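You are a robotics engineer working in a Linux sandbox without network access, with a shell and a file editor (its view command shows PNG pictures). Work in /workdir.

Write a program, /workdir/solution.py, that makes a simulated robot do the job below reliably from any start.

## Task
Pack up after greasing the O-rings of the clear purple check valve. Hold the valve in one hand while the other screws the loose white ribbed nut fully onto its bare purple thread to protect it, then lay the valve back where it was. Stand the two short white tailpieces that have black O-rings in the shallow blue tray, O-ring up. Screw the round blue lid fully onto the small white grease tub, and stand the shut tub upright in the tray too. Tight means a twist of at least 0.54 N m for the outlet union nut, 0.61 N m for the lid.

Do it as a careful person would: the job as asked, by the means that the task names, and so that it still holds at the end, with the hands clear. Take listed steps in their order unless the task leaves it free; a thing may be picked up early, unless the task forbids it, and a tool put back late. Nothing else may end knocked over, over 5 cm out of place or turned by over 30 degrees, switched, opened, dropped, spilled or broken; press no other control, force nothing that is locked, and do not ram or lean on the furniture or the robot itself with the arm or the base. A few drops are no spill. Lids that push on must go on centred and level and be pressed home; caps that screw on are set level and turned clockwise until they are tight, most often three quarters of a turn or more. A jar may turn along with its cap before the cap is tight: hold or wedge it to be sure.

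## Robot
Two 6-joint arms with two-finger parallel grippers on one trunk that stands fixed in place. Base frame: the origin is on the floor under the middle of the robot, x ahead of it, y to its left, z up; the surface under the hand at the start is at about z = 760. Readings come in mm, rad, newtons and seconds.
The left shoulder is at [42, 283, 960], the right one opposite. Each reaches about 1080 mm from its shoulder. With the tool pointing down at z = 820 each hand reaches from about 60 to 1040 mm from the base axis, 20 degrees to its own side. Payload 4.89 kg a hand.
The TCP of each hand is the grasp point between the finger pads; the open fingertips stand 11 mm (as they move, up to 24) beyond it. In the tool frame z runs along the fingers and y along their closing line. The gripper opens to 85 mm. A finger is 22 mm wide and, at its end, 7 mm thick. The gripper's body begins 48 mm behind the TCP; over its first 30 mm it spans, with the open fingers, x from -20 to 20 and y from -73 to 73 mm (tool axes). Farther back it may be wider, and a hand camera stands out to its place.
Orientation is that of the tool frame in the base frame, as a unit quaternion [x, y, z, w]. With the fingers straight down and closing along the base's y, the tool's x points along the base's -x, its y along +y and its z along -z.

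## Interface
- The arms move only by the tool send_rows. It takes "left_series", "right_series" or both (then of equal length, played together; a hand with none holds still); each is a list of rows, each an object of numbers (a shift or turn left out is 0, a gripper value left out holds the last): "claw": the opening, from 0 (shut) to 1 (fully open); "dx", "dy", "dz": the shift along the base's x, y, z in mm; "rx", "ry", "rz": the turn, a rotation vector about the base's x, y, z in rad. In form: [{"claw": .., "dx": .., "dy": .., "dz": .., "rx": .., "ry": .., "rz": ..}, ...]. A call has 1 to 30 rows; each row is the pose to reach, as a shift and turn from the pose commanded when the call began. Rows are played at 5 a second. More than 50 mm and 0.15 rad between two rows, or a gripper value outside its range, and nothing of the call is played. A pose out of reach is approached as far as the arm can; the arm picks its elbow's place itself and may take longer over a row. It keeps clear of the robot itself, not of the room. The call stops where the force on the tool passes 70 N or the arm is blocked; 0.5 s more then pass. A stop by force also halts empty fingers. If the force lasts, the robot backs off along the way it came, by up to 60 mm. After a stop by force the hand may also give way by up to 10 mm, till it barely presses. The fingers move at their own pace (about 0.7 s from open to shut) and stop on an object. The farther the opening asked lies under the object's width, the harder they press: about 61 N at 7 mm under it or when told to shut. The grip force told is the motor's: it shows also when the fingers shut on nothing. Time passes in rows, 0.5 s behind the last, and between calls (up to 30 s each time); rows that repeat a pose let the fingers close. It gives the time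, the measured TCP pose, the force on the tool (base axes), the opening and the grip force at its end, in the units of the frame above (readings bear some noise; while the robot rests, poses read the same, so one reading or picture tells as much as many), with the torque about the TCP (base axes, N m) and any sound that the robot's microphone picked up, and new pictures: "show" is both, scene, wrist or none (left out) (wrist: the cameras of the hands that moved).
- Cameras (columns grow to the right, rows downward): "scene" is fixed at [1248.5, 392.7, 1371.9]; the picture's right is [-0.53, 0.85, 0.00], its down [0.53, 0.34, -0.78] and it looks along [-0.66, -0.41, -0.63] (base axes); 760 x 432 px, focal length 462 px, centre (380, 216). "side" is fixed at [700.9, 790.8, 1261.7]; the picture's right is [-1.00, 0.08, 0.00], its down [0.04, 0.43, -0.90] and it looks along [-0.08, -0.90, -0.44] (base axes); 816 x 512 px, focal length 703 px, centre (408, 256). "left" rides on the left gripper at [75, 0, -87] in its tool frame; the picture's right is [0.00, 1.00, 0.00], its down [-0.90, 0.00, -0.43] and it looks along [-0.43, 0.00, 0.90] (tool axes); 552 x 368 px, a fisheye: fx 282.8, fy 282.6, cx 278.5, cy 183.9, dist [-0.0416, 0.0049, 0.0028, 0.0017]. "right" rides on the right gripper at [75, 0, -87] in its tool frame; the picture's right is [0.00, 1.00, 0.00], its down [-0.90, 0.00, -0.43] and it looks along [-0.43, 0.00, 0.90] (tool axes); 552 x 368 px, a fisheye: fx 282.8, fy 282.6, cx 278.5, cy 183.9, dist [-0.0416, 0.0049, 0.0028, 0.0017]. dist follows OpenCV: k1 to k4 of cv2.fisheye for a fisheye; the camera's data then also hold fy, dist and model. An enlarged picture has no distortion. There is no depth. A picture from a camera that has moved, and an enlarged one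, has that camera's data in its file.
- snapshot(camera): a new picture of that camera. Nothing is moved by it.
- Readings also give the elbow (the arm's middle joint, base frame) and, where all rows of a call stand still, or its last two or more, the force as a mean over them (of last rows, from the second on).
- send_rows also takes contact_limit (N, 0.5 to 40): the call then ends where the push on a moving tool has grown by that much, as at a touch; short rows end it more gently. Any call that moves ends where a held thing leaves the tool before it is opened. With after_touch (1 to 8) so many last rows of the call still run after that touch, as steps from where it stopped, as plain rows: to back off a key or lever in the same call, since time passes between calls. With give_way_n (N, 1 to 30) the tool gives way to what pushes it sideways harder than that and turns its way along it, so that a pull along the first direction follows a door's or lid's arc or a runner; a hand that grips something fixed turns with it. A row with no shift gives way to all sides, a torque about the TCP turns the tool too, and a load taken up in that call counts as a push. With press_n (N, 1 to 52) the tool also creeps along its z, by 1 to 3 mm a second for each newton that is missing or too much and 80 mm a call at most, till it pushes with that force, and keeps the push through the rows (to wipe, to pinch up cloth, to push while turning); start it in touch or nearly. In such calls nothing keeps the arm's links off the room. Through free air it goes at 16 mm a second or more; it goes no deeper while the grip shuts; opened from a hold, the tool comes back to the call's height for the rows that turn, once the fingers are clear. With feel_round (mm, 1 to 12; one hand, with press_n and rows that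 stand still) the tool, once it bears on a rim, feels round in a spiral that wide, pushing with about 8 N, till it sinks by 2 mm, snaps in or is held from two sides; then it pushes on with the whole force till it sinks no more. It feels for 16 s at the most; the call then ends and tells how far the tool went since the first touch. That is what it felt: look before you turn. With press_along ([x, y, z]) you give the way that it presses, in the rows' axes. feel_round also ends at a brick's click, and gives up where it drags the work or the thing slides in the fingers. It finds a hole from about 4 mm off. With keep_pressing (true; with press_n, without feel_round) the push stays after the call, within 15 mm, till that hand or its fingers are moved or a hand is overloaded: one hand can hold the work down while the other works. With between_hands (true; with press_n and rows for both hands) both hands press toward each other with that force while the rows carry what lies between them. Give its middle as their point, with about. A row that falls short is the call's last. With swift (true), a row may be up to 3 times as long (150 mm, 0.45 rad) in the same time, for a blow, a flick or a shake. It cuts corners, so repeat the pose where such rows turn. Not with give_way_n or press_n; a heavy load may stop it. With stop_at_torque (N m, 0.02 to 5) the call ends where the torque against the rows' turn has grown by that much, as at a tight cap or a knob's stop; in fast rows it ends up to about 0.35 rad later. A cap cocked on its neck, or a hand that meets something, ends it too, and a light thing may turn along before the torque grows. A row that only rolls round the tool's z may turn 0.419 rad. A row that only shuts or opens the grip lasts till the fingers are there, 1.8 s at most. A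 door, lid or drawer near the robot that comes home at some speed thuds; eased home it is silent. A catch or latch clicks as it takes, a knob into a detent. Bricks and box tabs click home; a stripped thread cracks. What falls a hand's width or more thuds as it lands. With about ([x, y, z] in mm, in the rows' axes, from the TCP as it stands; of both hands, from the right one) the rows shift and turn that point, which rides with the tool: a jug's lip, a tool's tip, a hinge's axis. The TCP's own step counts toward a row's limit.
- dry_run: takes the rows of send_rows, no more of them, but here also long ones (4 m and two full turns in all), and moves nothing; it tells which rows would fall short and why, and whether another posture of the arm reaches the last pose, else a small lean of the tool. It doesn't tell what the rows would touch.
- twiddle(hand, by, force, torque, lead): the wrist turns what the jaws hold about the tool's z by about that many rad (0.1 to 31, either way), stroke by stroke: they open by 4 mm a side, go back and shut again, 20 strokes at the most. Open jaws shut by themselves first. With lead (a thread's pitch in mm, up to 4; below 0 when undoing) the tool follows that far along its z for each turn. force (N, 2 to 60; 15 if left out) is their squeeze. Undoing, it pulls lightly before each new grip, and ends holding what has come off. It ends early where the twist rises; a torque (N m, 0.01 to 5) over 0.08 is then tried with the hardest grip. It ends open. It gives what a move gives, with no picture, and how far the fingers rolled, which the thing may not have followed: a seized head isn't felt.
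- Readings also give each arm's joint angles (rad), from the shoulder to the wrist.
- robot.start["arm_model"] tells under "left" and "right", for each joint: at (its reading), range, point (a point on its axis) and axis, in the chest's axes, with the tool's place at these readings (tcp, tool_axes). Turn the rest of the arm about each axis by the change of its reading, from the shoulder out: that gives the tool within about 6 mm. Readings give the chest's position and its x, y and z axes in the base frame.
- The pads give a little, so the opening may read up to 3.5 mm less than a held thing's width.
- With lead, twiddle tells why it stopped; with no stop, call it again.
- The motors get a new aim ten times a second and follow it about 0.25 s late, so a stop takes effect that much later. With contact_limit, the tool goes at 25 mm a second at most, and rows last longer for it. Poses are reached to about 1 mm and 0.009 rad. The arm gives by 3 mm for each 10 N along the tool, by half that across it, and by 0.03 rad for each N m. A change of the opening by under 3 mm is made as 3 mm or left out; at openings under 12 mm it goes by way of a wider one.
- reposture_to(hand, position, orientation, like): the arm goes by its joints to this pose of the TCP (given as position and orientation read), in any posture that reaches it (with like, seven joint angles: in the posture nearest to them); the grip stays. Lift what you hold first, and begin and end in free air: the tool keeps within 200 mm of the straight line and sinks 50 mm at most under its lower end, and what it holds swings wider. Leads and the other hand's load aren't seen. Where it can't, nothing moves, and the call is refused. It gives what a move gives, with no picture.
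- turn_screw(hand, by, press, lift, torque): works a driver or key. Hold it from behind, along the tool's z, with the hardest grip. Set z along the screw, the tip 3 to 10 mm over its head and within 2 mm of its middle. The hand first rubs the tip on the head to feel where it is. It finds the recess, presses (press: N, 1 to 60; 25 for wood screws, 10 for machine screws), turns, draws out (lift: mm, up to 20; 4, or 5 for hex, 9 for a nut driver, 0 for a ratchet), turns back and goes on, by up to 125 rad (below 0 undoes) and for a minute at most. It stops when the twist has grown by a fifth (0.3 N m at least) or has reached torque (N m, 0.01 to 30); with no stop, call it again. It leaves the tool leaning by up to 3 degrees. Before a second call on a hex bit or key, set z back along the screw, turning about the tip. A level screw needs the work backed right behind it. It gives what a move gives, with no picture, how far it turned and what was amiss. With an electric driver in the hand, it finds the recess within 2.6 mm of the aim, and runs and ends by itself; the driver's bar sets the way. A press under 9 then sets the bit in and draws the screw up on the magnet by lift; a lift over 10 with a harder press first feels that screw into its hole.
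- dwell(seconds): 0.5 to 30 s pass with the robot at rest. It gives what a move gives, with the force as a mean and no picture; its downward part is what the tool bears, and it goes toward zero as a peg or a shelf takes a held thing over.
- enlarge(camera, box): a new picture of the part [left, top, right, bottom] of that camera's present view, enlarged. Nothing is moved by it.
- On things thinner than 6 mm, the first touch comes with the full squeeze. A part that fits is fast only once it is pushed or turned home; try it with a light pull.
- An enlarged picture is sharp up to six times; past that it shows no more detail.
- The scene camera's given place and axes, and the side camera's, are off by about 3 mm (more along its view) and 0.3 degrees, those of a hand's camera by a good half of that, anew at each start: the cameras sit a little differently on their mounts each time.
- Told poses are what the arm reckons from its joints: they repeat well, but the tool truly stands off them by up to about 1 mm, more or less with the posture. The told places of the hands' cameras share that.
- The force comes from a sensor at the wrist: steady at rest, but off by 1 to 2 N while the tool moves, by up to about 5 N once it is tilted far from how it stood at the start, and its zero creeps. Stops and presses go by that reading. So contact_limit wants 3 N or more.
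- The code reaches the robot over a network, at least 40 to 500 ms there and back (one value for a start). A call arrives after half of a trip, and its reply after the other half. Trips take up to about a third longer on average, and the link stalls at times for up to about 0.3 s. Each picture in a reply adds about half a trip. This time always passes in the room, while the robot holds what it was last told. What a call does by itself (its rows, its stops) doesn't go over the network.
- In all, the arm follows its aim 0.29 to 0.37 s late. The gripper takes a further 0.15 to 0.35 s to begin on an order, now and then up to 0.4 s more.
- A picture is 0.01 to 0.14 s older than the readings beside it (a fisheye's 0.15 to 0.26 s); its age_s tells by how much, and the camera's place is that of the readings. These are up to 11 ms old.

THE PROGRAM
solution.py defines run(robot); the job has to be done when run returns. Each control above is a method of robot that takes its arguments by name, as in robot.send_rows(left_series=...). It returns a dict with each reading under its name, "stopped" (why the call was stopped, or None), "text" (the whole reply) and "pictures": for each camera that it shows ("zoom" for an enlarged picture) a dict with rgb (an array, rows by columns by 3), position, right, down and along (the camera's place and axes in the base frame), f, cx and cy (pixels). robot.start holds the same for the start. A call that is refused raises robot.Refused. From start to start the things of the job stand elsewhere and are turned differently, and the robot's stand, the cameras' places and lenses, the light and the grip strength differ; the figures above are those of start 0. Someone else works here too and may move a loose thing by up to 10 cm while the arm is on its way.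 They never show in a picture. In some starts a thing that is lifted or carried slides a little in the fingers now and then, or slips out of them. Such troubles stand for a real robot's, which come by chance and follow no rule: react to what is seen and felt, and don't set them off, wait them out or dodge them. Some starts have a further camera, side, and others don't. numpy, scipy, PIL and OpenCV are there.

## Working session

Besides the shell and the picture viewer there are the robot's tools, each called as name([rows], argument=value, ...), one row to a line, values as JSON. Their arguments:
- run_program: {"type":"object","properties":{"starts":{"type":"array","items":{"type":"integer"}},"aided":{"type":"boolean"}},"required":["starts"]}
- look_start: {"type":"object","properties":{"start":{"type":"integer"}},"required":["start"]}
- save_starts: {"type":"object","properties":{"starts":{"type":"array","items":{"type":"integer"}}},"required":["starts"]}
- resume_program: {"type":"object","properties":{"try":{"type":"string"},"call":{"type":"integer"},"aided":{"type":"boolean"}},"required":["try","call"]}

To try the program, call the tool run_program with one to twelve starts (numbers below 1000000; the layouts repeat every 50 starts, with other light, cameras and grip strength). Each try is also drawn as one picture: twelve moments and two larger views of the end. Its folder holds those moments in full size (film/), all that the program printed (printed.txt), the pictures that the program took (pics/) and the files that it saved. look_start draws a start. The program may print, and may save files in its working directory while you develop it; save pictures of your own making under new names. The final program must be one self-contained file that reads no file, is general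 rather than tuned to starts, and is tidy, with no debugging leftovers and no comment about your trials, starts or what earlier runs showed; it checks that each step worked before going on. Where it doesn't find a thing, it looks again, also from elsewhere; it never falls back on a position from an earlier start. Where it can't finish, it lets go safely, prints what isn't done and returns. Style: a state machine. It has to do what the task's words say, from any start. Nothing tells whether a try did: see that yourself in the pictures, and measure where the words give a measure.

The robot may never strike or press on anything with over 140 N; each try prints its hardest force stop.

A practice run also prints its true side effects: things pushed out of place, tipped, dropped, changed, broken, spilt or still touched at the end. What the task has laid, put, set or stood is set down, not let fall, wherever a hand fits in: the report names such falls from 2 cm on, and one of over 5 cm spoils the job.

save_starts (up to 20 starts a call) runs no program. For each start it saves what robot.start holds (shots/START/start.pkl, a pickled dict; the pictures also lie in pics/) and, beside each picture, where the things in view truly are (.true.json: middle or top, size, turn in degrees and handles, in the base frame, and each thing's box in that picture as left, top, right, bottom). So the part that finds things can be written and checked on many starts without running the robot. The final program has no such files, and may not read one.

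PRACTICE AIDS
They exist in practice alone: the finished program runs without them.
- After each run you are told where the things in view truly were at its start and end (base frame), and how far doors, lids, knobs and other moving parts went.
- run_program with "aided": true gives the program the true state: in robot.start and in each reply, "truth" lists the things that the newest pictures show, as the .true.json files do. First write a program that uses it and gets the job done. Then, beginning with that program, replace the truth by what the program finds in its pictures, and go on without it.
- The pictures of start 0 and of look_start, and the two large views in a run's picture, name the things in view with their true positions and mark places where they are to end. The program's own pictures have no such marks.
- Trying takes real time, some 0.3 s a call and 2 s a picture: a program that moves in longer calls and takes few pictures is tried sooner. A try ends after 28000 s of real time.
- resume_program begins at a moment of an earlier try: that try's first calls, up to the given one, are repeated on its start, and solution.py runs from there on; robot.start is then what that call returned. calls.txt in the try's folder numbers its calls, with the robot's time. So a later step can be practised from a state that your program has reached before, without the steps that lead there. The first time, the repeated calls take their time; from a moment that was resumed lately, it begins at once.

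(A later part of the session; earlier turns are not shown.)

```bash
cd /workdir; cat src/f_bench.py src/g_rescue.py
```

```text
# ---------------------------------------------------------------- finding and moving things

def poll(views, kind):
    """Places on the bench where the views see this kind of thing, as (votes, pose)."""
    hits = [(score, view.pixels_per_mm(pose.at), pose) for view in views for score, pose in spot(view, kind, BENCH)]
    places = []
    for _, _, pose in hits:
        near = [hit for hit in hits if apart(hit[2].at, pose.at) < 30]
        places.append((sum(hit[0] for hit in near), max(near, key=lambda hit: hit[0] * hit[1] ** 2)[2]))
    return places


class Bench:
    """What is known about the bench, and the ways to look at, take and put down its things."""

    def __init__(self, robot):
        self.link = Link(robot)
        self.hands = Hand(self.link, "left"), Hand(self.link, "right")
        self.cameras = [name for name in ("scene", "side") if name in robot.start["pictures"]]
        self.valve, self.nut, self.tray = Thing("valve", "valve"), Thing("nut", "nut"), Thing("tray", "tray")
        self.tailpieces = Thing("first tailpiece", "tailpiece"), Thing("second tailpiece", "tailpiece")
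        self.lid, self.tub = Thing("lid", "lid"), Thing("tub", "open tub")
        self.valve_home = None
        self.clutter = np.zeros((0, 4))

    @property
    def things(self):
        """The things of the job that are neither in a hand nor fitted to another."""
        things = self.valve, self.nut, *self.tailpieces, self.lid, self.tub, self.tray
        return [thing for thing in things if not thing.fitted and all(hand.load is not thing for hand in self.hands)]

    def other(self, hand):
        return self.hands[hand is self.hands[0]]

    def posts(self, without=()):
        """All that stands on the bench."""
        posts = [post for thing in self.things if thing.pose and thing not in without for post in thing.posts()]
        return np.vstack([self.clutter, *posts])

    def in_tray(self, point):
        return bool(self.tray.pose and np.all(np.abs(self.tray.pose.inverse().place(point)[:2]) < TRAY_INSIDE - 12))

    def stowed(self, thing):
        """Whether it stands in the tray."""
        return (thing in self.things and thing is not self.tray and bool(thing.pose)
                and not thing.upset and self.in_tray(thing.pose.at))

    def floor(self, point):
        return level(point, TRAY_FLOOR if self.in_tray(point) else 0.0)

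    def occupied(self, point, thing):
        """Whether another thing is known to be there."""
        return thing is not self.tray and any(apart(point, post) < post[2] + 5 for other in self.things
                                              if other.pose and other not in (thing, self.tray) for post in other.posts())

    # ---- looking

    def tour(self, attempt):
        """Views of the whole bench, from other places at each attempt."""
        sway = 45.0 * min(attempt, 1) * heading(2.4 * attempt)
        for hand in self.hands:
            self.park(hand)
        views = [View(self.link.picture(name)) for name in self.cameras]
        for hand in self.hands:
            for x, y, yaw in ((420.0, 90.0, 0.0), (720.0, 170.0, -0.3)):
                self.travel(hand, hand.reachable(Pose(level([x, hand.side * y], 270.0) + sway, aim(hand.side * yaw))))
                views.append(hand.look())
            self.park(hand)
        return views

    def survey(self, views):
        """Find the things in the views, and what else stands in the way.

        What was measured before is kept if it is still there. Lost things are left to a closer search.
        """
        known = {thing: thing.pose for thing in self.things
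                 if thing.lost_at is None and not thing.upset and not self.stowed(thing)}
        places = [(*place, kind) for kind in sorted({thing.kind for thing in known}) for place in poll(views, kind)]
        for thing in known:
            thing.pose = None
        for votes, pose, kind in sorted(places, key=lambda place: -place[0]):
            shifts = {thing: apart(last.at, pose.at) if last else 150.0
                      for thing, last in known.items() if thing.kind == kind and not thing.pose}
            thing = min(shifts, key=shifts.get, default=None)
            if thing and votes > 0.9 and not self.occupied(pose.at, thing):
                thing.pose = known[thing] if shifts[thing] < 20 else pose
        for thing, last in known.items():
            if last and not thing.pose:
                thing.lose(last.at)
        self.clutter = find_clutter(views)
        self.forget_clutter()

    def forget_clutter(self):
        """Drop the clutter that is only a thing of the job."""
        clutter = self.clutter
        posts = np.vstack([post for thing in self.things if thing.pose for post in thing.posts()] + [np.zeros(4)])
        beside = np.min(np.linalg.norm(clutter[:, None, :2] - posts[:, :2], axis=2) - posts[:, 2], axis=1)
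        self.clutter = clutter[(beside > 18) & ~np.array([self.in_tray(post[:3]) for post in clutter], bool)]

    def guesses(self, hand, thing):
        """Where the thing was last seen, and then where it may have been moved to."""
        last = thing.pose
        yield last
        area = around(last.at, 130 + thing.part.sight)
        for name in (hand.name, *self.cameras):
            view = hand.look() if name == hand.name else View(self.link.picture(name))
            yield from (pose for _, pose in spot(view, thing.kind, area)[:3] if not self.occupied(pose.at, thing))

    def locate(self, hand, thing):
        """Measure the thing with the hand's camera; returns how far it is from where it was thought to be."""
        last = thing.pose
        for guess in self.guesses(hand, thing):
            if thing is self.valve:
                way = guess.z if thing.kind == "valve" else guess.z * np.sign(guess.z @ self.valve_home.z)
                guess = standing(level(guess.at, thing.part.pinch), heading(bearing(way)))
            elif thing is not self.tray:
                guess = standing(self.floor(guess.at))
            view = hand.look(guess.at + thing.part.pinch / 2 * Z, thing.part.sight)
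            pose, support, _ = measure(view, thing.kind, guess)
            if support > thing.part.support:
                if thing not in (self.valve, self.tray):
                    hand.camera_error = hand.camera_error + 0.7 * (pose.at[2] - guess.at[2]) * Z @ hand.pose.axes
                thing.pose = pose.shifted(Z * (guess.at[2] - pose.at[2]))
                return apart(last.at, pose.at) + 60 * angle(last.z, pose.z)
        thing.lose(last.at)
        raise Mishap(f"the {thing.name} is not where it was")

    def locate_tray(self, hand):
        """Measure the tray; what stands in it has gone along if it was moved. Returns its change of pose."""
        last, goods = self.tray.pose, [thing for thing in self.things if self.stowed(thing)]
        moved = self.locate(hand, self.tray)
        if self.tray.pose.axes[:, 0] @ last.axes[:, 0] < 0:
            self.tray.pose = self.tray.pose.turned(rot(np.pi * Z), self.tray.pose.at)
        change = self.tray.pose * last.inverse()
        for thing in goods if moved > 15 else ():
            thing.pose = standing(change.place(thing.pose.at))
        return change

    # ---- moving

    def safe_height(self, hand, target):
        """How high the TCP has to be on the way to the target."""
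        start, posts = hand.pose.at, self.posts()
        way = (target.at - start)[:2]
        shares = np.clip((posts[:, :2] - start[:2]) @ way / (way @ way + 1e-9), 0, 1)
        near = np.linalg.norm(start[:2] + shares[:, None] * way - posts[:, :2], axis=1) < posts[:, 2] + 100
        hang = max(24.0, hand.load.part.pinch + 15 if hand.load else 0.0)
        return np.max(posts[near, 3], initial=TABLE + 20) + hang + 20

    def travel(self, hand, target, **options):
        """Draw back to a safe height if need be, cross over, and come down to the target."""
        height = self.safe_height(hand, target)
        ends = [hand.reachable(raised(pose, height)) for pose in (hand.pose, target) if pose.at[2] < height - 3]
        hand.move(*ends, target, **options)

    def park(self, hand):
        home = Pose(np.array([470.0, hand.side * 330.0, TABLE + 280.0]), aim(0.0))
        if np.linalg.norm(hand.pose.at - home.at) > 10:
            self.travel(hand, home, opening=None if hand.load else FULL_OPENING, settle=0)

    def look_down(self, hand, point, distance, yaw=0.0):
        """Aim the hand's camera at the point, from as nearly above it as the arm reaches.

        yaw: the side that the camera stands on, 0 for the robot's.
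        """
        outward = bearing(point - hand.base)
        for tilt in TILTS:
            axes = rot(Z * outward) @ rot(-Y * tilt) @ aim(yaw)
            pose = Pose(point - distance * axes[:, 2], axes)
            if hand.arm.solve(pose.shifted(20 * heading(outward))) is not None:
                return self.travel(hand, pose, opening=FULL_OPENING, settle=2)
        raise Mishap(f"the {hand.name} hand cannot look at {point.round()}")

    def obstacles(self, hand, without=()):
        """The things on the bench, and the other arm with its load."""
        other = self.other(hand)
        balls = hand_balls(other, other.pose, other.joints, other.opening)
        arm = np.c_[balls[:, :2], balls[:, 3] + 25, balls[:, 2] + balls[:, 3] + 60]
        return np.vstack([self.posts(without), arm])

    def grasps(self, hand, thing, tilt):
        """Tool poses that take the thing, leaning by the tilt."""
        if thing is not self.valve:
            return [pinch_pose(thing.part, thing.pose, aim(yaw, tilt, tilt > 0))
                    for yaw in headings(hand, thing.pose.at, tilt)]
        return [pinch_pose(thing.part, standing(level(thing.pose.place(VALVE_PINCH * Z))), aim(bearing(thing.pose.z)))]

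    def plan_grasp(self, hand, thing, tilt):
        """The best pose to take the thing from, as (cost, pose)."""
        return best_pose(hand, self.grasps(hand, thing, tilt), thing.part.width + 16, self.obstacles(hand, [thing]))

    def take(self, hand, thing, tilt=0.0):
        """Look at the thing from above and again from close by, and pick it up."""
        part = thing.part
        rise = (part.height - part.tips + 14) * Z
        for _ in range(5):
            target, planned_for = self.plan_grasp(hand, thing, tilt)[1], thing.pose
            if target is None:
                raise Mishap(f"the {hand.name} hand cannot reach the {thing.name}")
            self.travel(hand, raised(target.shifted(rise), TABLE + 125), opening=part.width + 16, settle=2)
            if self.locate(hand, thing) > 8:
                continue
            hand.move(carried(target, planned_for, thing.pose).shifted(rise), settle=2)
            if self.locate(hand, thing) > 4:
                continue
            target = carried(target, planned_for, thing.pose)
            if not hand.feel(target) and hand.grasp(thing, part.width):
                hand.move(hand.pose.shifted(rise), settle=0)
                return
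            hand.fingers(part.width + 16)
            hand.move(hand.pose.shifted(rise), settle=0)
        raise Mishap(f"the {thing.name} could not be picked up")

    def plan_put(self, hand, foot):
        """The best tool pose that stands the load on that spot."""
        upright = Pose(foot, swing(hand.held.z, Z) @ hand.held.axes)
        return self.best_put(hand, [upright.turned(rot(Z * yaw), foot) for yaw in np.radians(np.arange(0, 360, 10))])

    def best_put(self, hand, places):
        """The best tool pose that has the load at one of these poses."""
        poses = [place * hand.grip.inverse() for place in places]
        target = best_pose(hand, poses, hand.opening + 11, self.obstacles(hand))[1]
        if target is None:
            raise Mishap(f"the {hand.name} hand cannot reach the place for the {hand.load.name}")
        return target

    def set_down(self, hand, target):
        """Lower the load till it rests, let go of it and draw back."""
        thing = hand.load
        self.travel(hand, target.shifted(55 * Z), settle=0)
        touched = hand.feel(target.shifted(5 * Z), limit=4.0) or hand.feel(target.shifted(-22 * Z), 1.5, limit=4.0)
        if not touched or hand.pose.at[2] > target.at[2] + 13:
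            hand.move(target.shifted(55 * Z))
            raise Mishap(f"the {thing.name} did not come to rest where it should")
        hand.let_go()
        hand.move(hand.pose.shifted((thing.part.height - thing.part.tips + 14) * Z), settle=0)
        hand.move(hand.reachable(raised(hand.pose, TABLE + 125)), settle=2)

    def free_spot(self, hand, wish):
        """A free spot of the table near the wish, where the hand is handy."""
        reach = np.clip(apart(wish, hand.base), 560.0, 720.0)
        posts = np.vstack([self.obstacles(hand), *(valve_posts(self.valve_home) if self.valve_home else [])])
        return free_spots(hand.base + reach * heading(bearing(wish - hand.base)), posts)[0]

    def put_aside(self, hand):
        """Stand the load on the table, and see that it stands."""
        thing, foot = hand.load, self.free_spot(hand, hand.pose.at)
        self.travel(hand, self.plan_put(hand, foot).shifted(55 * Z), settle=2)
        hand.check_grip()
        self.set_down(hand, self.plan_put(hand, foot))
        self.locate(hand, thing)

    def abandon(self, hand):
        """Lower the load onto a free spot however it sits in the fingers, and let go."""
        low = Pose(self.free_spot(hand, np.array([600.0, 0.0, TABLE])) + 12.0 * Z, aim(0.0))
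        self.travel(hand, low.shifted(110 * Z))
        hand.feel(low, 3.0)
        hand.let_go()
        hand.move(hand.pose.shifted(70 * Z))

    def bring_near(self, hand, thing):
        """Move a thing that is hard to get at, or in the way, to a free spot."""
        self.take(hand, thing, min(TILTS, key=lambda tilt: self.plan_grasp(hand, thing, tilt)[0] + 5 * tilt))
        self.put_aside(hand)
        self.park(hand)

    def holding_pose(self, holder, hand, wish):
        """A level pose for the holder, near the wish, that both arms reach and that clears the bench."""
        posts = self.posts()
        for spot in free_spots(wish, posts):
            pose = Pose(level(spot, HOLD_HEIGHT), aim(-0.6 * holder.side, np.pi / 2))
            joints = [holder.arm.solve(pose.shifted(-back * pose.z)) for back in (0.0, STAND_OFF + 15)]
            above = hand.arm.solve(Pose(pose.at + [60.0, 60.0 * holder.side, 135.0], aim(0.0)))
            if all(j is not None for j in (*joints, above)) and clearance(hand_balls(holder, pose, joints[0], 60.0), posts) > 10:
                return pose
        raise Mishap("there is no room for the two hands to work together")


# ---------------------------------------------------------------- things that have been dropped

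# How a part is taken when it is upside down, measured from its top.
UPTURNED = {"nut": PARTS["nut"], "lid": PARTS["lid"],
            "tailpiece": PARTS["tailpiece"]._replace(width=42.0, pinch=24.0, tips=11.0),
            "tub": PARTS["tub"]._replace(width=64.0, pinch=37.0, tips=25.0)}
# The height of its axis and the axis's slope when it lies on its side.
LYING = {"nut": (30.3, 0.0), "lid": (27.0, 0.0), "tailpiece": (23.0, 0.13), "tub": (32.0, 0.0)}
# Leans of the tool for a quarter turn, and whether its camera is then on top.
QUARTER_LEANS = (np.radians(50), True), (np.radians(40), False)


def busy_map(views):
    """For each cell of the bench, how rich in edges the views agree it is."""
    points = grid(BENCH, 4.0, 20.0)
    maps = []
    for view in views:
        light = view.layers["light"]
        edges = np.hypot(*np.gradient(light)) + np.hypot(*np.gradient(view.layers["blue"]))
        view.layers["busy"] = cv2.GaussianBlur(np.minimum(edges, 0.08), (0, 0), 2.0)
        plane = view.sample("busy", view.project(points))
        maps.append(cv2.blur(plane - np.nanpercentile(plane, 25), (9, 9)))
    return points, np.sort(np.nan_to_num(maps, nan=0.03), axis=0)[1]


def resting_poses(kind, place):
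    """Ways in which a part may have come to rest about the place, each with the frame that it can move in."""
    height, (lying, slope) = PARTS[kind].height, LYING[kind]
    for shift in grid(around(place, 14.0), 7.0, place[2] - TABLE).reshape(-1, 3) + [3.5, 3.5, 0.0]:
        yield standing(shift), [6, 6, 2, 0, 0, 0]
        yield standing(shift + height * Z, -Z), [6, 6, 2, 0, 0, 0]
        for yaw in np.radians(np.arange(0, 360, 20)):
            axis = unit(heading(yaw) + slope * Z)
            yield standing(shift + lying * Z - height / 2 * axis, axis), [6, 6, 2, 0.06, 0.06, 0.2]


def measure_any_way(views, kind, place):
    """Fit a part that stands, lies or is upside down about the place."""
    fits = (fit(views, "whole " + kind, pose, play, close=0.8) for pose, play in resting_poses(kind, place))
    return max(fits, key=lambda found: found.hits * (2 - 1 / max(found.support, 0.5)) + found.support)


class Rescue:
    """Finds a thing that is gone from its place, and stands it up again if it has toppled."""

    def __init__(self, bench):
        self.bench = bench
        self.first_map = None

    def survey(self, views):
        bench = self.bench
        points, busy = busy_map(views)
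        if self.first_map is None:
            self.first_map = cv2.dilate(busy.astype(np.float32), np.ones((3, 3), np.uint8))
        for thing in bench.valve, bench.tray:
            thing.lost_at = None
        bench.survey(views)
        for thing in bench.things:
            if thing.lost_at is not None and thing.kind in LYING:
                any(self.examine(thing, place) for place in self.suspects(thing, views, points, busy - self.first_map))
            elif thing.lost_at is not None:
                thing.lost_at = None
        bench.forget_clutter()

    def suspects(self, thing, views, points, news):
        """Places where the lost thing may be, the likeliest first."""
        bench = self.bench
        news = cv2.GaussianBlur(news.astype(np.float32), (0, 0), 2.0)
        peaks = (news == cv2.dilate(news, np.ones((11, 11), np.uint8))) & (news > 0.004)
        places = [(votes, pose.at) for votes, pose in poll(views, thing.kind) if votes > 0.9]
        places += [(100 * news[i, j], points[i, j]) for i, j in zip(*np.nonzero(peaks))]
        places += [(1.0, thing.lost_at)]
        chosen = []
        for _, place in sorted(places, key=lambda p: apart(p[1], thing.lost_at) / 150 - p[0]):
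            if not bench.occupied(place, thing) and all(apart(place, other) > 20 for other in chosen):
                chosen.append(bench.floor(place))
        return chosen[:5]

    def examine(self, thing, place):
        """Look at the place from three sides; tells whether the thing is there."""
        bench = self.bench
        hand = min(bench.hands, key=lambda h: apart(h.base, place) + 500 * bool(h.load))
        bench.park(bench.other(hand))
        views = []
        for yaw in (-2.1, 0.0, 2.1):
            bench.look_down(hand, place + 20 * Z, 110.0, yaw)
            views.append(hand.look(place + 20 * Z, 65.0))
        found = measure_any_way(views, thing.kind, place)
        if found.support > 0.6:
            thing.pose, thing.lost_at = found.pose, None
            if not thing.upset:
                thing.pose = standing(bench.floor(found.pose.at))
        return found.support > 0.6

    def grasps(self, thing):
        """Grasps of the toppled thing as (part, poses): those for a quarter turn, and those that only move it."""
        pose, part = thing.pose, thing.part
        if pose.z[2] < -0.7:
            part, foot = UPTURNED[thing.kind], standing(pose.place(part.height * Z))
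            yaws = np.radians(np.arange(0, 360, 15))
            return (part, [pinch_pose(part, foot, aim(yaw, *lean)) for yaw in yaws for lean in QUARTER_LEANS],
                    [pinch_pose(part, foot, aim(yaw, 0.0)) for yaw in yaws])
        yaw, pinch = bearing(-pose.z), pose.place(part.pinch * Z)
        steep = [aim(yaw, tilt, tilt > 0) for tilt in np.radians([-35, -20, -1, 1, 20])]
        return (part, [pinch_pose(part, pose, aim(yaw, *lean)) for lean in QUARTER_LEANS],
                [Pose(pinch - (tip_length(part.width) - 10) * axes[:, 2], axes) for axes in steep])

    def quarter_turn(self, thing):
        """Turn the thing a quarter of a turn toward upright, or else move it to where that can be done."""
        bench = self.bench
        part, turning, moving = self.grasps(thing)
        plans = [(cost + extra, pose, hand, not extra) for hand in bench.hands for extra, poses in ((0, turning), (25, moving))
                 for cost, pose in [best_pose(hand, poses, part.width + 16, bench.posts([thing]))]]
        _, grasp, hand, turns = min(plans, key=lambda plan: plan[0])
        if grasp is None:
            raise Mishap(f"no hand reaches the toppled {thing.name}")
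        bench.park(bench.other(hand))
        bench.travel(hand, grasp.shifted(-45 * grasp.z), opening=part.width + 16, settle=2)
        if hand.feel(grasp) or not hand.grasp(thing, part.width):
            hand.fingers(part.width + 16)
            thing.lose(thing.middle)
            raise Mishap(f"the toppled {thing.name} could not be picked up")
        hand.move(hand.pose.shifted(60 * Z), settle=0)
        held, spot = hand.held, bench.free_spot(hand, hand.pose.at)
        if turns and held.z[2] > -0.7:
            target = bench.plan_put(hand, spot)
        else:
            axis = -heading(bearing(hand.pose.z)) if turns else held.z
            height = LYING[thing.kind][0] if axis[2] > -0.7 else thing.part.height / 2
            rest = Pose(spot + height * Z - thing.part.height / 2 * axis, swing(held.z, axis) @ held.axes)
            across = bearing(spot - hand.base) + np.pi / 2 - bearing(axis)
            target = bench.best_put(hand, [rest.turned(rot(Z * (across + turn)), spot)
                                           for turn in np.radians([-20, 0, 20, 160, 180, 200])])
        bench.set_down(hand, target)
        place = bench.floor(thing.middle)
        thing.lose(place)
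        if not self.examine(thing, place):
            raise Mishap(f"the {thing.name} did not stay where it was put")
```

```bash
cd /workdir; cat src/h_job.py; cat dev/hook.py dev/build.py
```

```text
# ---------------------------------------------------------------- screwing

# neck, cap: the outlines of the bare neck and of the cap on it. end: how far the neck's end is
# from its part's origin. start: how far the cap drops over the neck before the thread takes.
# run: how far it then turns, at least. seat: how far down the neck it ends.
Thread = namedtuple("Thread", "neck cap end start run seat tight")

NUT_THREAD = Thread("valve end", "held nut", 63.0, 5.5, 19.0, 16.0, 0.54)
LID_THREAD = Thread("open tub", "lid top", 43.0, 8.5, 3.5, 11.5, 0.61)
TORQUE_MARGIN = 0.28
LID_SEAT = LID_THREAD.end - LID_THREAD.seat     # heights above the tub's foot
TUB_WAIST = 12.0


class Joint:
    """A cap in one hand, and the neck that it goes on."""

    def __init__(self, bench, hand, cap, body, thread, turned=0.0):
        self.bench, self.hand, self.cap, self.body, self.thread = bench, hand, cap, body, thread
        self.holder = bench.other(hand)
        self.idle_torque = hand.twist_felt
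        self.turned = turned

    @property
    def neck(self):
        pose = self.holder.held if self.holder.load is self.body else self.body.pose
        return pose.shifted(self.thread.end * pose.z)

    @property
    def depth(self):
        return float((self.neck.at - self.hand.held.at) @ self.neck.z)

    def sight(self, roll):
        """Measure the neck with the camera straight above it."""
        hand, holder = self.hand, self.holder
        for _ in range(3):
            neck = self.neck
            pose = hand.with_roll(Pose(neck.at + 70 * Z, aim(0.0)), roll)
            pose = pose.shifted(-pose.axes[:, 0] * hand.mount.at[0])
            self.bench.travel(hand, raised(pose, self.bench.safe_height(hand, pose)), settle=3)
            holder.check_load()
            if holder.load is self.body:
                found = measure_held(hand.look(neck.at, 55), self.thread.neck, holder.held, holder.pose.axes)
                if found.support < 0.55:
                    raise Mishap(f"the {self.body.name} sits badly in the {holder.name} hand")
                holder.grip = holder.pose.inverse() * found.pose
            else:
                self.bench.locate(hand, self.body)
            if apart(neck.at, self.neck.at) < 9:
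                return self.neck.at
        raise Mishap(f"the {self.body.name} does not stay put")

    def find_neck(self):
        """Two looks from opposite sides cancel the camera's error, and tell it."""
        first, second = self.sight(np.pi - ROLL_LIMIT), self.sight(-ROLL_LIMIT)
        error = (second - first) / 2 * [1, 1, 0]
        if np.linalg.norm(error) < 4:
            self.hand.camera_error = self.hand.camera_error + error @ self.hand.pose.axes
            if self.holder.load is self.body:
                self.holder.grip = self.holder.grip.shifted(-error @ self.holder.pose.axes)
            else:
                self.body.pose = self.body.pose.shifted(-error)

    def coaxial(self, depth):
        """The tool's pose that has the cap level on the neck's axis, that far down it."""
        neck, held = self.neck, self.hand.held
        return Pose(neck.at - depth * neck.z, swing(held.z, neck.z) @ held.axes) * self.hand.grip.inverse()

    def set_cap(self):
        """Lower the cap over the neck till it rests on the thread."""
        hand, thread = self.hand, self.thread
        for _ in range(4):
            self.find_neck()
            hand.check_grip()
            hand.move(self.coaxial(-30.0), settle=0)
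            hand.align(self.coaxial(-8.0), 0.4)
            self.idle_torque = hand.torque()
            touched = hand.feel(self.coaxial(thread.start + 9), 1.5, limit=4.0)
            if touched and -2 < self.depth < thread.start / 2:
                hand.send([{}] * 3, press_n=10.0, feel_round=4.0)
            if touched and self.depth > thread.start / 2:
                self.cap.fitted = True
                return
            hand.move(hand.pose.shifted(35 * Z))
        raise Mishap(f"the {self.cap.name} does not go onto the {self.body.name}")

    def take_cap(self):
        """Measure the cap on the neck, and shut the open fingers on its middle."""
        hand, cap = self.hand, self.cap
        for _ in range(2):
            cap.pose = hand.find_between(cap, self.thread.cap, cap.pose)
            if angle(cap.pose.z, self.neck.z) < 0.05:
                cap.pose = standing(cap.pose.at, self.neck.z)
            hand.align(pinch_pose(cap.part, cap.pose, swing(hand.pose.z, -cap.pose.z) @ hand.pose.axes), 0.7)
            if hand.grasp(cap, cap.part.width):
                return
            hand.fingers(cap.part.width + 16)
        raise Mishap(f"the {cap.name} was lost while turning it")

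    def come_to_cap(self):
        """Take hold of a cap that is on the neck already."""
        hand, cap, neck = self.hand, self.cap, self.neck
        cap.pose = neck.shifted(-(self.thread.seat - 3) * neck.z)
        above = pinch_pose(cap.part, cap.pose, aim(0.0)).shifted((cap.part.height + 8) * Z)
        above = hand.with_roll(above, -2.0)
        hand.move(hand.reachable(Pose(np.r_[hand.pose.at[:2], above.at[2] + 20], hand.pose.axes)),
                  above.shifted(20 * Z), above, opening=cap.part.width + 20, settle=2)
        self.idle_torque = hand.twist_felt
        self.take_cap()

    def regrip(self):
        """Open, turn back, and take the cap again."""
        self.holder.check_load()
        self.hand.let_go(16.0)
        self.hand.roll_to(-ROLL_LIMIT)
        self.holder.check_load()
        self.take_cap()

    def turn(self, by, step, **options):
        """Turn the cap on, as far as one call and the wrist allow; tells whether it was stopped."""
        hand = self.hand
        if hand.roll > ROLL_LIMIT - 0.1 or np.hypot(*hand.reading("ft_force")[:2]) > 14:
            self.regrip()
        begun = hand.roll
        stopped = hand.twist(min(by, ROLL_LIMIT - begun, 30 * step - 1e-3), step, hand.held, **options)
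        self.turned += hand.roll - begun
        return stopped

    def run_down(self):
        """Turn the cap down till it meets something, slowly as it nears its seat."""
        limit = max(self.turned, self.thread.run) + 14
        for _ in range(50):
            left = self.thread.run - self.turned
            by, step = (left, 0.14) if left > 0.5 else (1.0, 0.033)
            if self.turn(by, step, press_n=6.0, stop_at_torque=0.25):
                return
            if self.turned > limit:
                break
        raise Mishap(f"the {self.cap.name} turns without getting tight")

    def tighten(self):
        """Add twist in small steps till it is well over what is asked; tells whether it got there."""
        torques = [0.0]
        while len(torques) < 30 and (len(torques) < 7 or max(torques) > 0.2):
            missing = self.thread.tight + TORQUE_MARGIN - torques[-1]
            if missing < 0:
                return True
            self.turn(np.clip(0.07 * missing, 0.025, 0.05), 0.03)
            torques.append((self.hand.twist_felt + self.hand.torque()) / 2 - self.idle_torque)
        return np.mean(torques[-5:]) > self.thread.tight + 0.05

    def screw_home(self):
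        for _ in range(6):
            self.run_down()
            if self.tighten():
                return
        raise Mishap(f"the {self.cap.name} does not get tight")

    def unscrew(self):
        """Turn a cap that has jammed back off the thread."""
        hand = self.hand
        hand.link.call("twiddle", hand=hand.name, by=-min(31.0, self.turned + 2.0), force=40.0, lead=-3.0)
        hand.fingers(0.0)
        self.turned = 0.0

    def leave_cap(self):
        """Open the fingers and lift them off the cap."""
        self.hand.let_go(16.0)
        self.hand.move(self.hand.pose.shifted(60 * Z), settle=0)

    def hand_over(self):
        """The holder lets go of the tub and draws back; the other hand keeps it by its lid."""
        hand, holder = self.hand, self.holder
        hand.hold(self.cap, hand.find_between(self.cap, self.thread.cap, hand.held))
        holder.let_go(20.0)
        hand.hold(self.body, hand.held.shifted(-LID_SEAT * hand.held.z))
        holder.move(holder.pose.shifted(-STAND_OFF * holder.pose.z), settle=0)
        self.bench.park(holder)

    def part(self):
        """Take the hands apart without dropping anything."""
        hand, holder, cap = self.hand, self.holder, self.cap
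        if holder.load is self.bench.tub:
            if not hand.load:
                hand.move(hand.pose.shifted(40 * Z), opening=FULL_OPENING)
                self.come_to_cap()
            self.hand_over()
        elif not (hand.load and cap.fitted):
            hand.move(hand.reachable(hand.pose.shifted(40 * Z)), settle=0)
        elif cap is self.bench.lid and hand.pose.at[2] > TABLE + 90:
            hand.hold(self.body, hand.held.shifted(-LID_SEAT * hand.held.z))
        elif cap is self.bench.lid or hand.feel(hand.pose.shifted(35 * Z), 2.0, limit=8.0):
            self.leave_cap()
        else:
            cap.fitted = False


# ---------------------------------------------------------------- the job

STATE_LIMIT = 120
MISHAP_LIMIT = 12
SURVEY_LIMIT = 4


class Job:
    """The state machine: each state is a method that returns the next state."""

    def __init__(self, robot):
        self.bench = Bench(robot)
        self.rescue = Rescue(self.bench)
        self.joint = None
        self.nut_tight = self.valve_back = self.lid_tight = False
        self.nut_turned = 0.0

    def run(self):
        state, mishaps = self.survey, 0
        for _ in range(STATE_LIMIT):
            try:
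                state = state()
            except Mishap as mishap:
                print(f"{state.__name__}: {mishap}")
                mishaps += 1
                state = self.recover if mishaps <= MISHAP_LIMIT else self.give_up
            if state is None:
                return
        self.give_up()

    def undone(self):
        bench = self.bench
        steps = {"screw the nut tight": self.nut_tight, "lay the valve back": self.valve_back,
                 "stand both tailpieces in the tray": all(map(bench.stowed, bench.tailpieces)),
                 "screw the lid tight": self.lid_tight, "stand the tub in the tray": self.lid_tight and bench.stowed(bench.tub)}
        return [step for step, done in steps.items() if not done]

    # ---- finding out what is to do

    def survey(self):
        bench = self.bench
        for attempt in range(SURVEY_LIMIT):
            bench.valve.kind = "capped valve" if bench.nut.fitted else "valve"
            bench.tub.kind = "tub" if bench.lid.fitted else "open tub"
            views = bench.tour(attempt)
            self.rescue.survey(views)
            missing = [thing for thing in bench.things if not thing.pose and not (thing is bench.valve and self.valve_back)]
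            if not missing:
                return self.choose
        print("not found: " + ", ".join(thing.name for thing in missing))
        return self.give_up

    def choose(self):
        bench = self.bench
        if any(hand.load not in (None, bench.valve) for hand in bench.hands):
            return self.put_down
        if bench.hands[0].load:
            return self.lay_valve
        if any(thing.upset for thing in bench.things):
            return self.stand_up
        if not self.valve_back:
            return self.take_valve
        if not all(map(bench.stowed, bench.tailpieces)):
            return self.stow
        if not bench.lid.fitted:
            return self.take_lid
        if not self.lid_tight:
            return self.take_tub
        return self.inspect if bench.stowed(bench.tub) else self.stow

    # ---- the valve and its nut

    def take_valve(self):
        bench, (left, right) = self.bench, self.bench.hands
        if not bench.nut.fitted and bench.plan_grasp(right, bench.nut, 0.0)[0] > 25:
            bench.bring_near(right, bench.nut)
        bench.take(left, bench.valve)
        bench.valve_home = bench.valve_home or bench.valve.pose
        if self.nut_tight:
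            return self.lay_valve
        hold = bench.holding_pose(left, right, np.array([590.0, -10.0, TABLE]))
        left.move(raised(left.pose, TABLE + 170), hold)
        self.joint = Joint(bench, right, bench.nut, bench.valve, NUT_THREAD, self.nut_turned * bench.nut.fitted)
        return self.retake_nut if bench.nut.fitted else self.take_nut

    def take_nut(self):
        bench, right = self.bench, self.joint.hand
        bench.take(right, bench.nut)
        neck = self.joint.neck.at
        beside = neck + 70 * Z + min(190.0, apart(neck, right.pose.at)) * heading(bearing(right.pose.at - neck))
        right.move(raised(right.pose, TABLE + 125), Pose(beside, right.pose.axes), settle=0)
        self.joint.set_cap()
        return self.screw_nut

    def retake_nut(self):
        self.joint.come_to_cap()
        return self.screw_nut

    def screw_nut(self):
        bench, joint = self.bench, self.joint
        joint.screw_home()
        joint.hand.check_grip()
        if joint.turned < NUT_THREAD.run - 4 and joint.depth < NUT_THREAD.seat - 3:
            joint.unscrew()
            raise Mishap("the nut jammed before it was home")
        self.nut_tight, bench.valve.kind = True, "capped valve"
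        joint.leave_cap()
        bench.park(joint.hand)
        self.joint = None
        return self.lay_valve

    def lay_valve(self):
        bench, (left, right) = self.bench, self.bench.hands
        home = bench.valve_home
        for thing in bench.things:
            if thing is not bench.tray and any(apart(thing.pose.at, post) < post[2] + thing.part.radius
                                               for post in valve_posts(home)):
                bench.park(left)
                bench.bring_near(right, thing)
        target = Pose(home.at, aim(bearing(home.z)))
        target = target.shifted(-target.axes @ left.grip.at)
        left.move(raised(target, TABLE + 170))
        bench.set_down(left, target)
        bench.locate(left, bench.valve)
        bench.park(left)
        laid = bench.valve.pose
        self.valve_back = self.nut_tight and apart(laid.at, home.at) < 32 and angle(laid.z, home.z) < 0.35
        return self.choose

    # ---- the tray

    def carrier(self, thing):
        """The hand that reaches both the thing and the tray best."""
        points = np.array([thing.pose.at, self.bench.tray.pose.at])
        return min(self.bench.hands, key=lambda hand: max(np.linalg.norm(points[:, :2] - hand.base[:2], axis=1)))

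    def slot(self, hand, thing):
        """The thing's place in the tray, chosen so that what follows has room too."""
        bench = self.bench
        others = [other for other in (*bench.tailpieces, bench.tub) if other is not thing]
        jobs = [(thing.part, hand)] + [(other.part, self.carrier(other)) for other in others if not bench.stowed(other)]
        posts = [post for other in others if bench.stowed(other) for post in other.posts()]
        return plan_slots(bench.tray.pose, jobs, posts)[0]

    def stow(self):
        bench = self.bench
        thing = next(thing for thing in (*bench.tailpieces, bench.tub) if not bench.stowed(thing))
        hand = self.carrier(thing)
        bench.park(bench.other(hand))
        foot, posts = self.slot(hand, thing), bench.obstacles(hand, [thing])

        def cost(tilt):
            poses = [pinch_pose(thing.part, standing(foot), aim(yaw, tilt, tilt > 0)) for yaw in headings(hand, foot, tilt)]
            return best_pose(hand, poses, thing.part.width + 11, posts)[0] + bench.plan_grasp(hand, thing, tilt)[0] + 4 * tilt

        bench.take(hand, thing, min(TILTS, key=cost))
        for _ in range(3):
            bench.travel(hand, raised(bench.plan_put(hand, foot).shifted(55 * Z), TABLE + 150), settle=2)
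            planned, foot = foot, bench.locate_tray(hand).place(foot)
            if apart(planned, foot) < 15:
                hand.move(bench.plan_put(hand, foot).shifted(55 * Z), settle=2)
                hand.check_grip()
                bench.set_down(hand, bench.plan_put(hand, foot))
                bench.locate(hand, thing)
                return self.choose
        raise Mishap("the tray does not stay put")

    # ---- the tub and its lid

    def take_lid(self):
        bench = self.bench
        hand = min(bench.hands, key=lambda h: max(apart(h.base, bench.tub.pose.at) + 75, apart(h.base, bench.lid.pose.at)))
        bench.park(bench.other(hand))
        bench.take(hand, bench.lid)
        self.joint = Joint(bench, hand, bench.lid, bench.tub, LID_THREAD)
        self.joint.set_cap()
        return self.start_lid

    def start_lid(self):
        """Run the lid down on the table, till the tub turns along with it."""
        bench, joint, hand = self.bench, self.joint, self.joint.hand
        bench.tub.kind = "tub"
        if np.linalg.norm(pinch_pose(bench.lid.part, hand.held, hand.pose.axes).at - hand.pose.at) > 3.5:
            joint.regrip()
        for _ in range(2):
            joint.turn(2.8, 0.14, press_n=20.0, stop_at_torque=0.4)
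        hand.hold(bench.tub, hand.held.shifted(-LID_SEAT * hand.held.z))
        self.joint = None
        return self.hold_tub

    def take_tub(self):
        bench = self.bench
        hand = min(bench.hands, key=lambda h: apart(h.base, bench.tub.pose.at))
        bench.park(bench.other(hand))
        bench.take(hand, bench.tub)
        return self.hold_tub

    def hold_tub(self):
        """Lift the tub by its lid, and take its body with the other hand."""
        bench, tub = self.bench, self.bench.tub
        hand = next(hand for hand in bench.hands if hand.load)
        holder = bench.other(hand)
        waist = bench.holding_pose(holder, hand, np.array([640.0, 0.0, TABLE]))
        foot = waist.at - TUB_WAIST * Z
        bench.travel(hand, hand.with_roll(Pose(foot + hand.grip.at[2] * Z, aim(0.0)), -2.0))
        holder.move(waist.shifted(-STAND_OFF * waist.z), waist.shifted(-65 * waist.z), opening=FULL_OPENING)
        hand.check_grip()
        hand.align(Pose(foot, swing(hand.held.z, Z) @ hand.held.axes) * hand.grip.inverse(), 1.0)
        tub.pose, lid_pose = hand.held, hand.held.shifted(LID_SEAT * hand.held.z)
        if holder.feel(waist) or not holder.grasp(tub, 2 * tub.part.radius):
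            if holder.opening < 30:
                bench.lid.fitted, tub.pose = False, None
                hand.hold(bench.lid, lid_pose)
            holder.fingers(FULL_OPENING)
            holder.move(waist.shifted(-STAND_OFF * waist.z))
            raise Mishap("the tub could not be held")
        hand.hold(bench.lid, lid_pose)
        self.joint = Joint(bench, hand, bench.lid, tub, LID_THREAD, LID_THREAD.run)
        return self.screw_lid

    def screw_lid(self):
        self.joint.screw_home()
        self.lid_tight = True
        self.joint.hand_over()
        self.joint = None
        return self.put_down

    # ---- ends

    def put_down(self):
        bench = self.bench
        hand = next(hand for hand in bench.hands if hand.load not in (None, bench.valve))
        bench.put_aside(hand)
        return self.choose

    def stand_up(self):
        self.rescue.quarter_turn(next(thing for thing in self.bench.things if thing.upset))
        return self.choose

    def inspect(self):
        """See that all three still stand in the tray."""
        bench = self.bench
        hand = min(bench.hands, key=lambda h: apart(h.base, bench.tray.pose.at))
        bench.park(bench.other(hand))
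        bench.look_down(hand, bench.tray.middle, 150.0)
        bench.locate_tray(hand)
        for thing in (*bench.tailpieces, bench.tub):
            bench.locate(hand, thing)
        for hand in bench.hands:
            bench.park(hand)
        return self.choose if self.undone() else None

    def recover(self):
        """Free the hands, whatever they were doing; a new survey then tells how things stand."""
        bench, joint = self.bench, self.joint
        for hand in bench.hands:
            hand.check_load()
        if joint:
            if joint.cap is bench.nut:
                self.nut_turned = joint.turned
            joint.part()
            self.joint = None
        for hand in bench.hands:
            if hand.pose.at[2] < TABLE + 150:
                hand.move(hand.reachable(hand.pose.shifted(40 * Z)), hand.reachable(raised(hand.pose.shifted(40 * Z), TABLE + 165)))
        return self.survey

    def give_up(self):
        """Lower what is held onto the table, draw the hands back and tell what is left to do."""
        bench, joint = self.bench, self.joint
        for hand in (joint.hand, joint.holder) if joint else bench.hands:
            try:
                if hand.load and hand.load.fitted and bench.other(hand).load:
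                    joint.leave_cap()
                if hand.load:
                    bench.abandon(hand)
                bench.park(hand)
            except Mishap as mishap:
                print(f"give_up: {mishap}")
        print("not done: " + ("; ".join(self.undone()) or "the last check"))
        return None


def run(robot):
    Job(robot).run()
# ======== dev logging
import functools, traceback, time as _time, pickle as _pickle
_LOG = open('log.txt', 'w'); _S = dict(n=0, truth={}, r=None, job=None)
def log(*a):
    print(*a, file=_LOG, flush=True)
def _r(v, d=1):
    return np.round(np.asarray(v, float), d).tolist()
_NAMES = {'valve': ['clear check valve'], 'valve end': ['clear check valve'], 'capped valve': ['clear check valve'], 'lid top': ['lid'], 'nut': ['outlet union nut'], 'held nut': ['outlet union nut'],
          'tailpiece': ['outlet tailpiece', 'inlet tailpiece'], 'lid': ['lid'], 'open tub': ['grease tub'], 'tub': ['grease tub'], 'tray': ['parts tray']}
def _c(t):
    return np.array(t.get('centre', t.get('top')), float)
def _tr(kind, near):
    ts = [_S['truth'][n] for n in _NAMES.get(kind, []) if n in _S['truth']]
    if not ts: return ''
    t = min(ts, key=lambda t: np.linalg.norm(_c(t)[:2]-near[:2]))
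    return f"TRUE {_c(t).tolist()} yaw {t.get('yaw')} tilt {t.get('tilt')}"
class _Proxy:
    def __init__(s, robot):
        s._robot = robot; s.start = robot.start; s.Refused = robot.Refused; s._note(robot.start)
    def _note(s, r):
        t = r.get('truth'); out = []
        for x in ((t['things'] if isinstance(t, dict) else t) if t else []):
            old = _S['truth'].get(x['name']); _S['truth'][x['name']] = x
            if x['name'] in sum(_NAMES.values(), ['red desk sign']) and (old is None or np.abs(_c(old)-_c(x)).max() > 1.5 or abs(old.get('tilt', 0)-x.get('tilt', 0)) > 1):
                rel = ''
                R_ = _S['r']
                if R_:
                    for h in ('left', 'right'):
                        P = Pose(np.array(R_[h+'_position']), Rotation.from_quat(R_[h+'_orientation']).as_matrix())
                        if np.linalg.norm(P.at-_c(x)) < 70: rel += f" in {h} {_r(P.inverse().place(_c(x)))}"
                out.append(f"      ~ {x['name']} {_c(x).tolist()} yaw {x.get('yaw')} tilt {x.get('tilt')}{rel}")
        return out
    def __getattr__(s, name):
        f = getattr(s._robot, name)
        def call(**kw):
            try:
                r = f(**kw)
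            except s.Refused as e:
                log('   REFUSED', name, e); raise
            _S['n'] += 1
            if 'left_position' in r: _S['r'] = r
            if name == 'send_rows' or name == 'dwell':
                hs = [h for h in ('left', 'right') if h+'_series' in kw] or ['left', 'right']
                o = {k: (_r(v) if k == 'about' else v) for k, v in kw.items() if not k.endswith('_series')}
                extra = [l for l in r['text'].split('\n') if not l.startswith(('left', 'right', 'chest', 'time_s')) and l.strip()]
                for h in hs:
                    log(f"   #{_S['n']} t={r['time_s']} {h[0].upper()} n={len(kw.get(h+'_series', []))} {o or ''} p={r[h+'_position']} F={r[h+'_ft_force']} T={r[h+'_ft_torque']} o={r[h+'_opening']} g={r[h+'_grip_force']} j6={r[h+'_joint angles'][6]} {extra or ''}")
            else:
                log(f"   #{_S['n']} {name} {kw}")
            for l in s._note(r): log(l)
            return r
        return call
_FITS = []
_measure0 = measure
def measure(view, kind, guess, *a, **k):
    _S['quiet'] = True
    try: f = _measure0(view, kind, guess, *a, **k)
    finally: _S['quiet'] = False
    log(f"   MEASURE {kind} guess {_r(guess.at)} -> {_r(f.pose.at, 2)} z {_r(f.pose.z, 3)} yaw {np.degrees(bearing(f.pose.axes[:, 0])):.1f} support {f.support:.2f} {_tr(kind, f.pose.at)}")
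    _FITS.append(dict(n=_S['n'], kind=kind, guess=tuple(guess), pose=tuple(f.pose), eye=view.eye, support=f.support, truth=dict(_S['truth']), r={k: v for k, v in (_S['r'] or {}).items() if k.startswith(('left', 'right'))}))
    return f
_held0 = measure_held
def measure_held(view, kind, guess, *a, **k):
    _S['quiet'] = True
    try: f = _held0(view, kind, guess, *a, **k)
    finally: _S['quiet'] = False
    log(f"   HELD {kind} guess {_r(guess.at)} -> {_r(f.pose.at, 2)} z {_r(f.pose.z, 3)} support {f.support:.2f} {_tr(kind, f.pose.at)}")
    _FITS.append(dict(n=_S['n'], kind=kind, held=True, guess=tuple(guess), pose=tuple(f.pose), eye=view.eye, support=f.support, truth=dict(_S['truth']), r={k: v for k, v in (_S['r'] or {}).items() if k.startswith(('left', 'right'))}))
    return f
def _wrap(cls, name, after=None):
    f = getattr(cls, name)
    @functools.wraps(f)
    def g(self, *a, **k):
        args = [getattr(x, 'name', None) or (round(float(x), 2) if isinstance(x, (float, np.floating)) else '') for x in a]
        log(f"{'== ' if cls is Job else ' - '}{name} {args or ''} #{_S['n']}")
        try:
            r = f(self, *a, **k)
        except Mishap as e:
            log(f" ! {name}: {e}"); raise
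        if after: after(self, r)
        return r
    setattr(cls, name, g)
for _n, _f in list(vars(Job).items()):
    if callable(_f) and _f.__code__.co_argcount == 1 and _n not in ('run', '__init__', 'choose', 'undone'): _wrap(Job, _n)
def _after_survey(b, r):
    for t in b.things: log('     SURVEY', t.name, t.kind, t.pose and _r(t.pose.at), t.pose and _r(t.pose.z, 2), t.pose and _tr(t.kind, t.pose.at))
    log('     clutter', len(b.clutter))
_wrap(Rescue, 'survey', lambda r, _: _after_survey(r.bench, _))
for _n in ('examine', 'quarter_turn'): _wrap(Rescue, _n, lambda r, x: log('     ->', [(t.name, t.pose and _r(t.middle), t.pose and _r(t.pose.z, 2), t.pose and _tr(t.kind, t.pose.at)) for t in r.bench.things if t.upset or not t.pose]))
for _n in ('take', 'set_down', 'bring_near', 'put_aside', 'abandon', 'park'):
    if hasattr(Bench, _n): _wrap(Bench, _n)
def _after_joint(j, r):
    if j.hand.load is j.cap and (j.body.pose or j.holder.load): log(f"     depth {j.depth:.2f} roll {j.hand.roll:.2f} turned {j.turned:.2f} grip {_r(j.hand.grip.at, 2)} z {_r(j.hand.grip.z, 3)} camerr {_r(j.hand.camera_error, 2)} -> {r}")
for _n in ('find_neck', 'check_grip', 'set_cap', 'regrip', 'turn', 'run_down', 'tighten', 'part', 'come_to_cap', 'hand_over', 'unscrew'):
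    if hasattr(Joint, _n): _wrap(Joint, _n, _after_joint)
_run0 = run
def run(robot):
    t0 = _time.process_time()
    try:
        _run0(_Proxy(robot))
    except Exception:
        log(traceback.format_exc()); print(traceback.format_exc()[-900:])
    _pickle.dump(_FITS, open('fits.pkl', 'wb'))
    print('END t', _S['r'] and _S['r']['time_s'], 'calls', _S['n'], 'cpu', round(_time.process_time()-t0, 1))
import sys,glob
src=''.join(open(f).read() for f in sorted(glob.glob('/workdir/src/[a-z]_*.py')))
for extra in sys.argv[1:]:
    src+='\n\n'+open(f'/workdir/dev/{extra}.py').read()
open('/workdir/solution.py','w').write(src)
compile(src,'solution.py','exec'); print(len(src.split('\n')),'lines')
```

```bash
cd /workdir; python dev/build.py hook; python dev/names.py | head -30; cp -r src src_011
```

```text
1890 lines
undefined []
unused []
self attrs unknown {'at'}
long lines [820, 1158, 1274, 1533, 1652, 1763]
```

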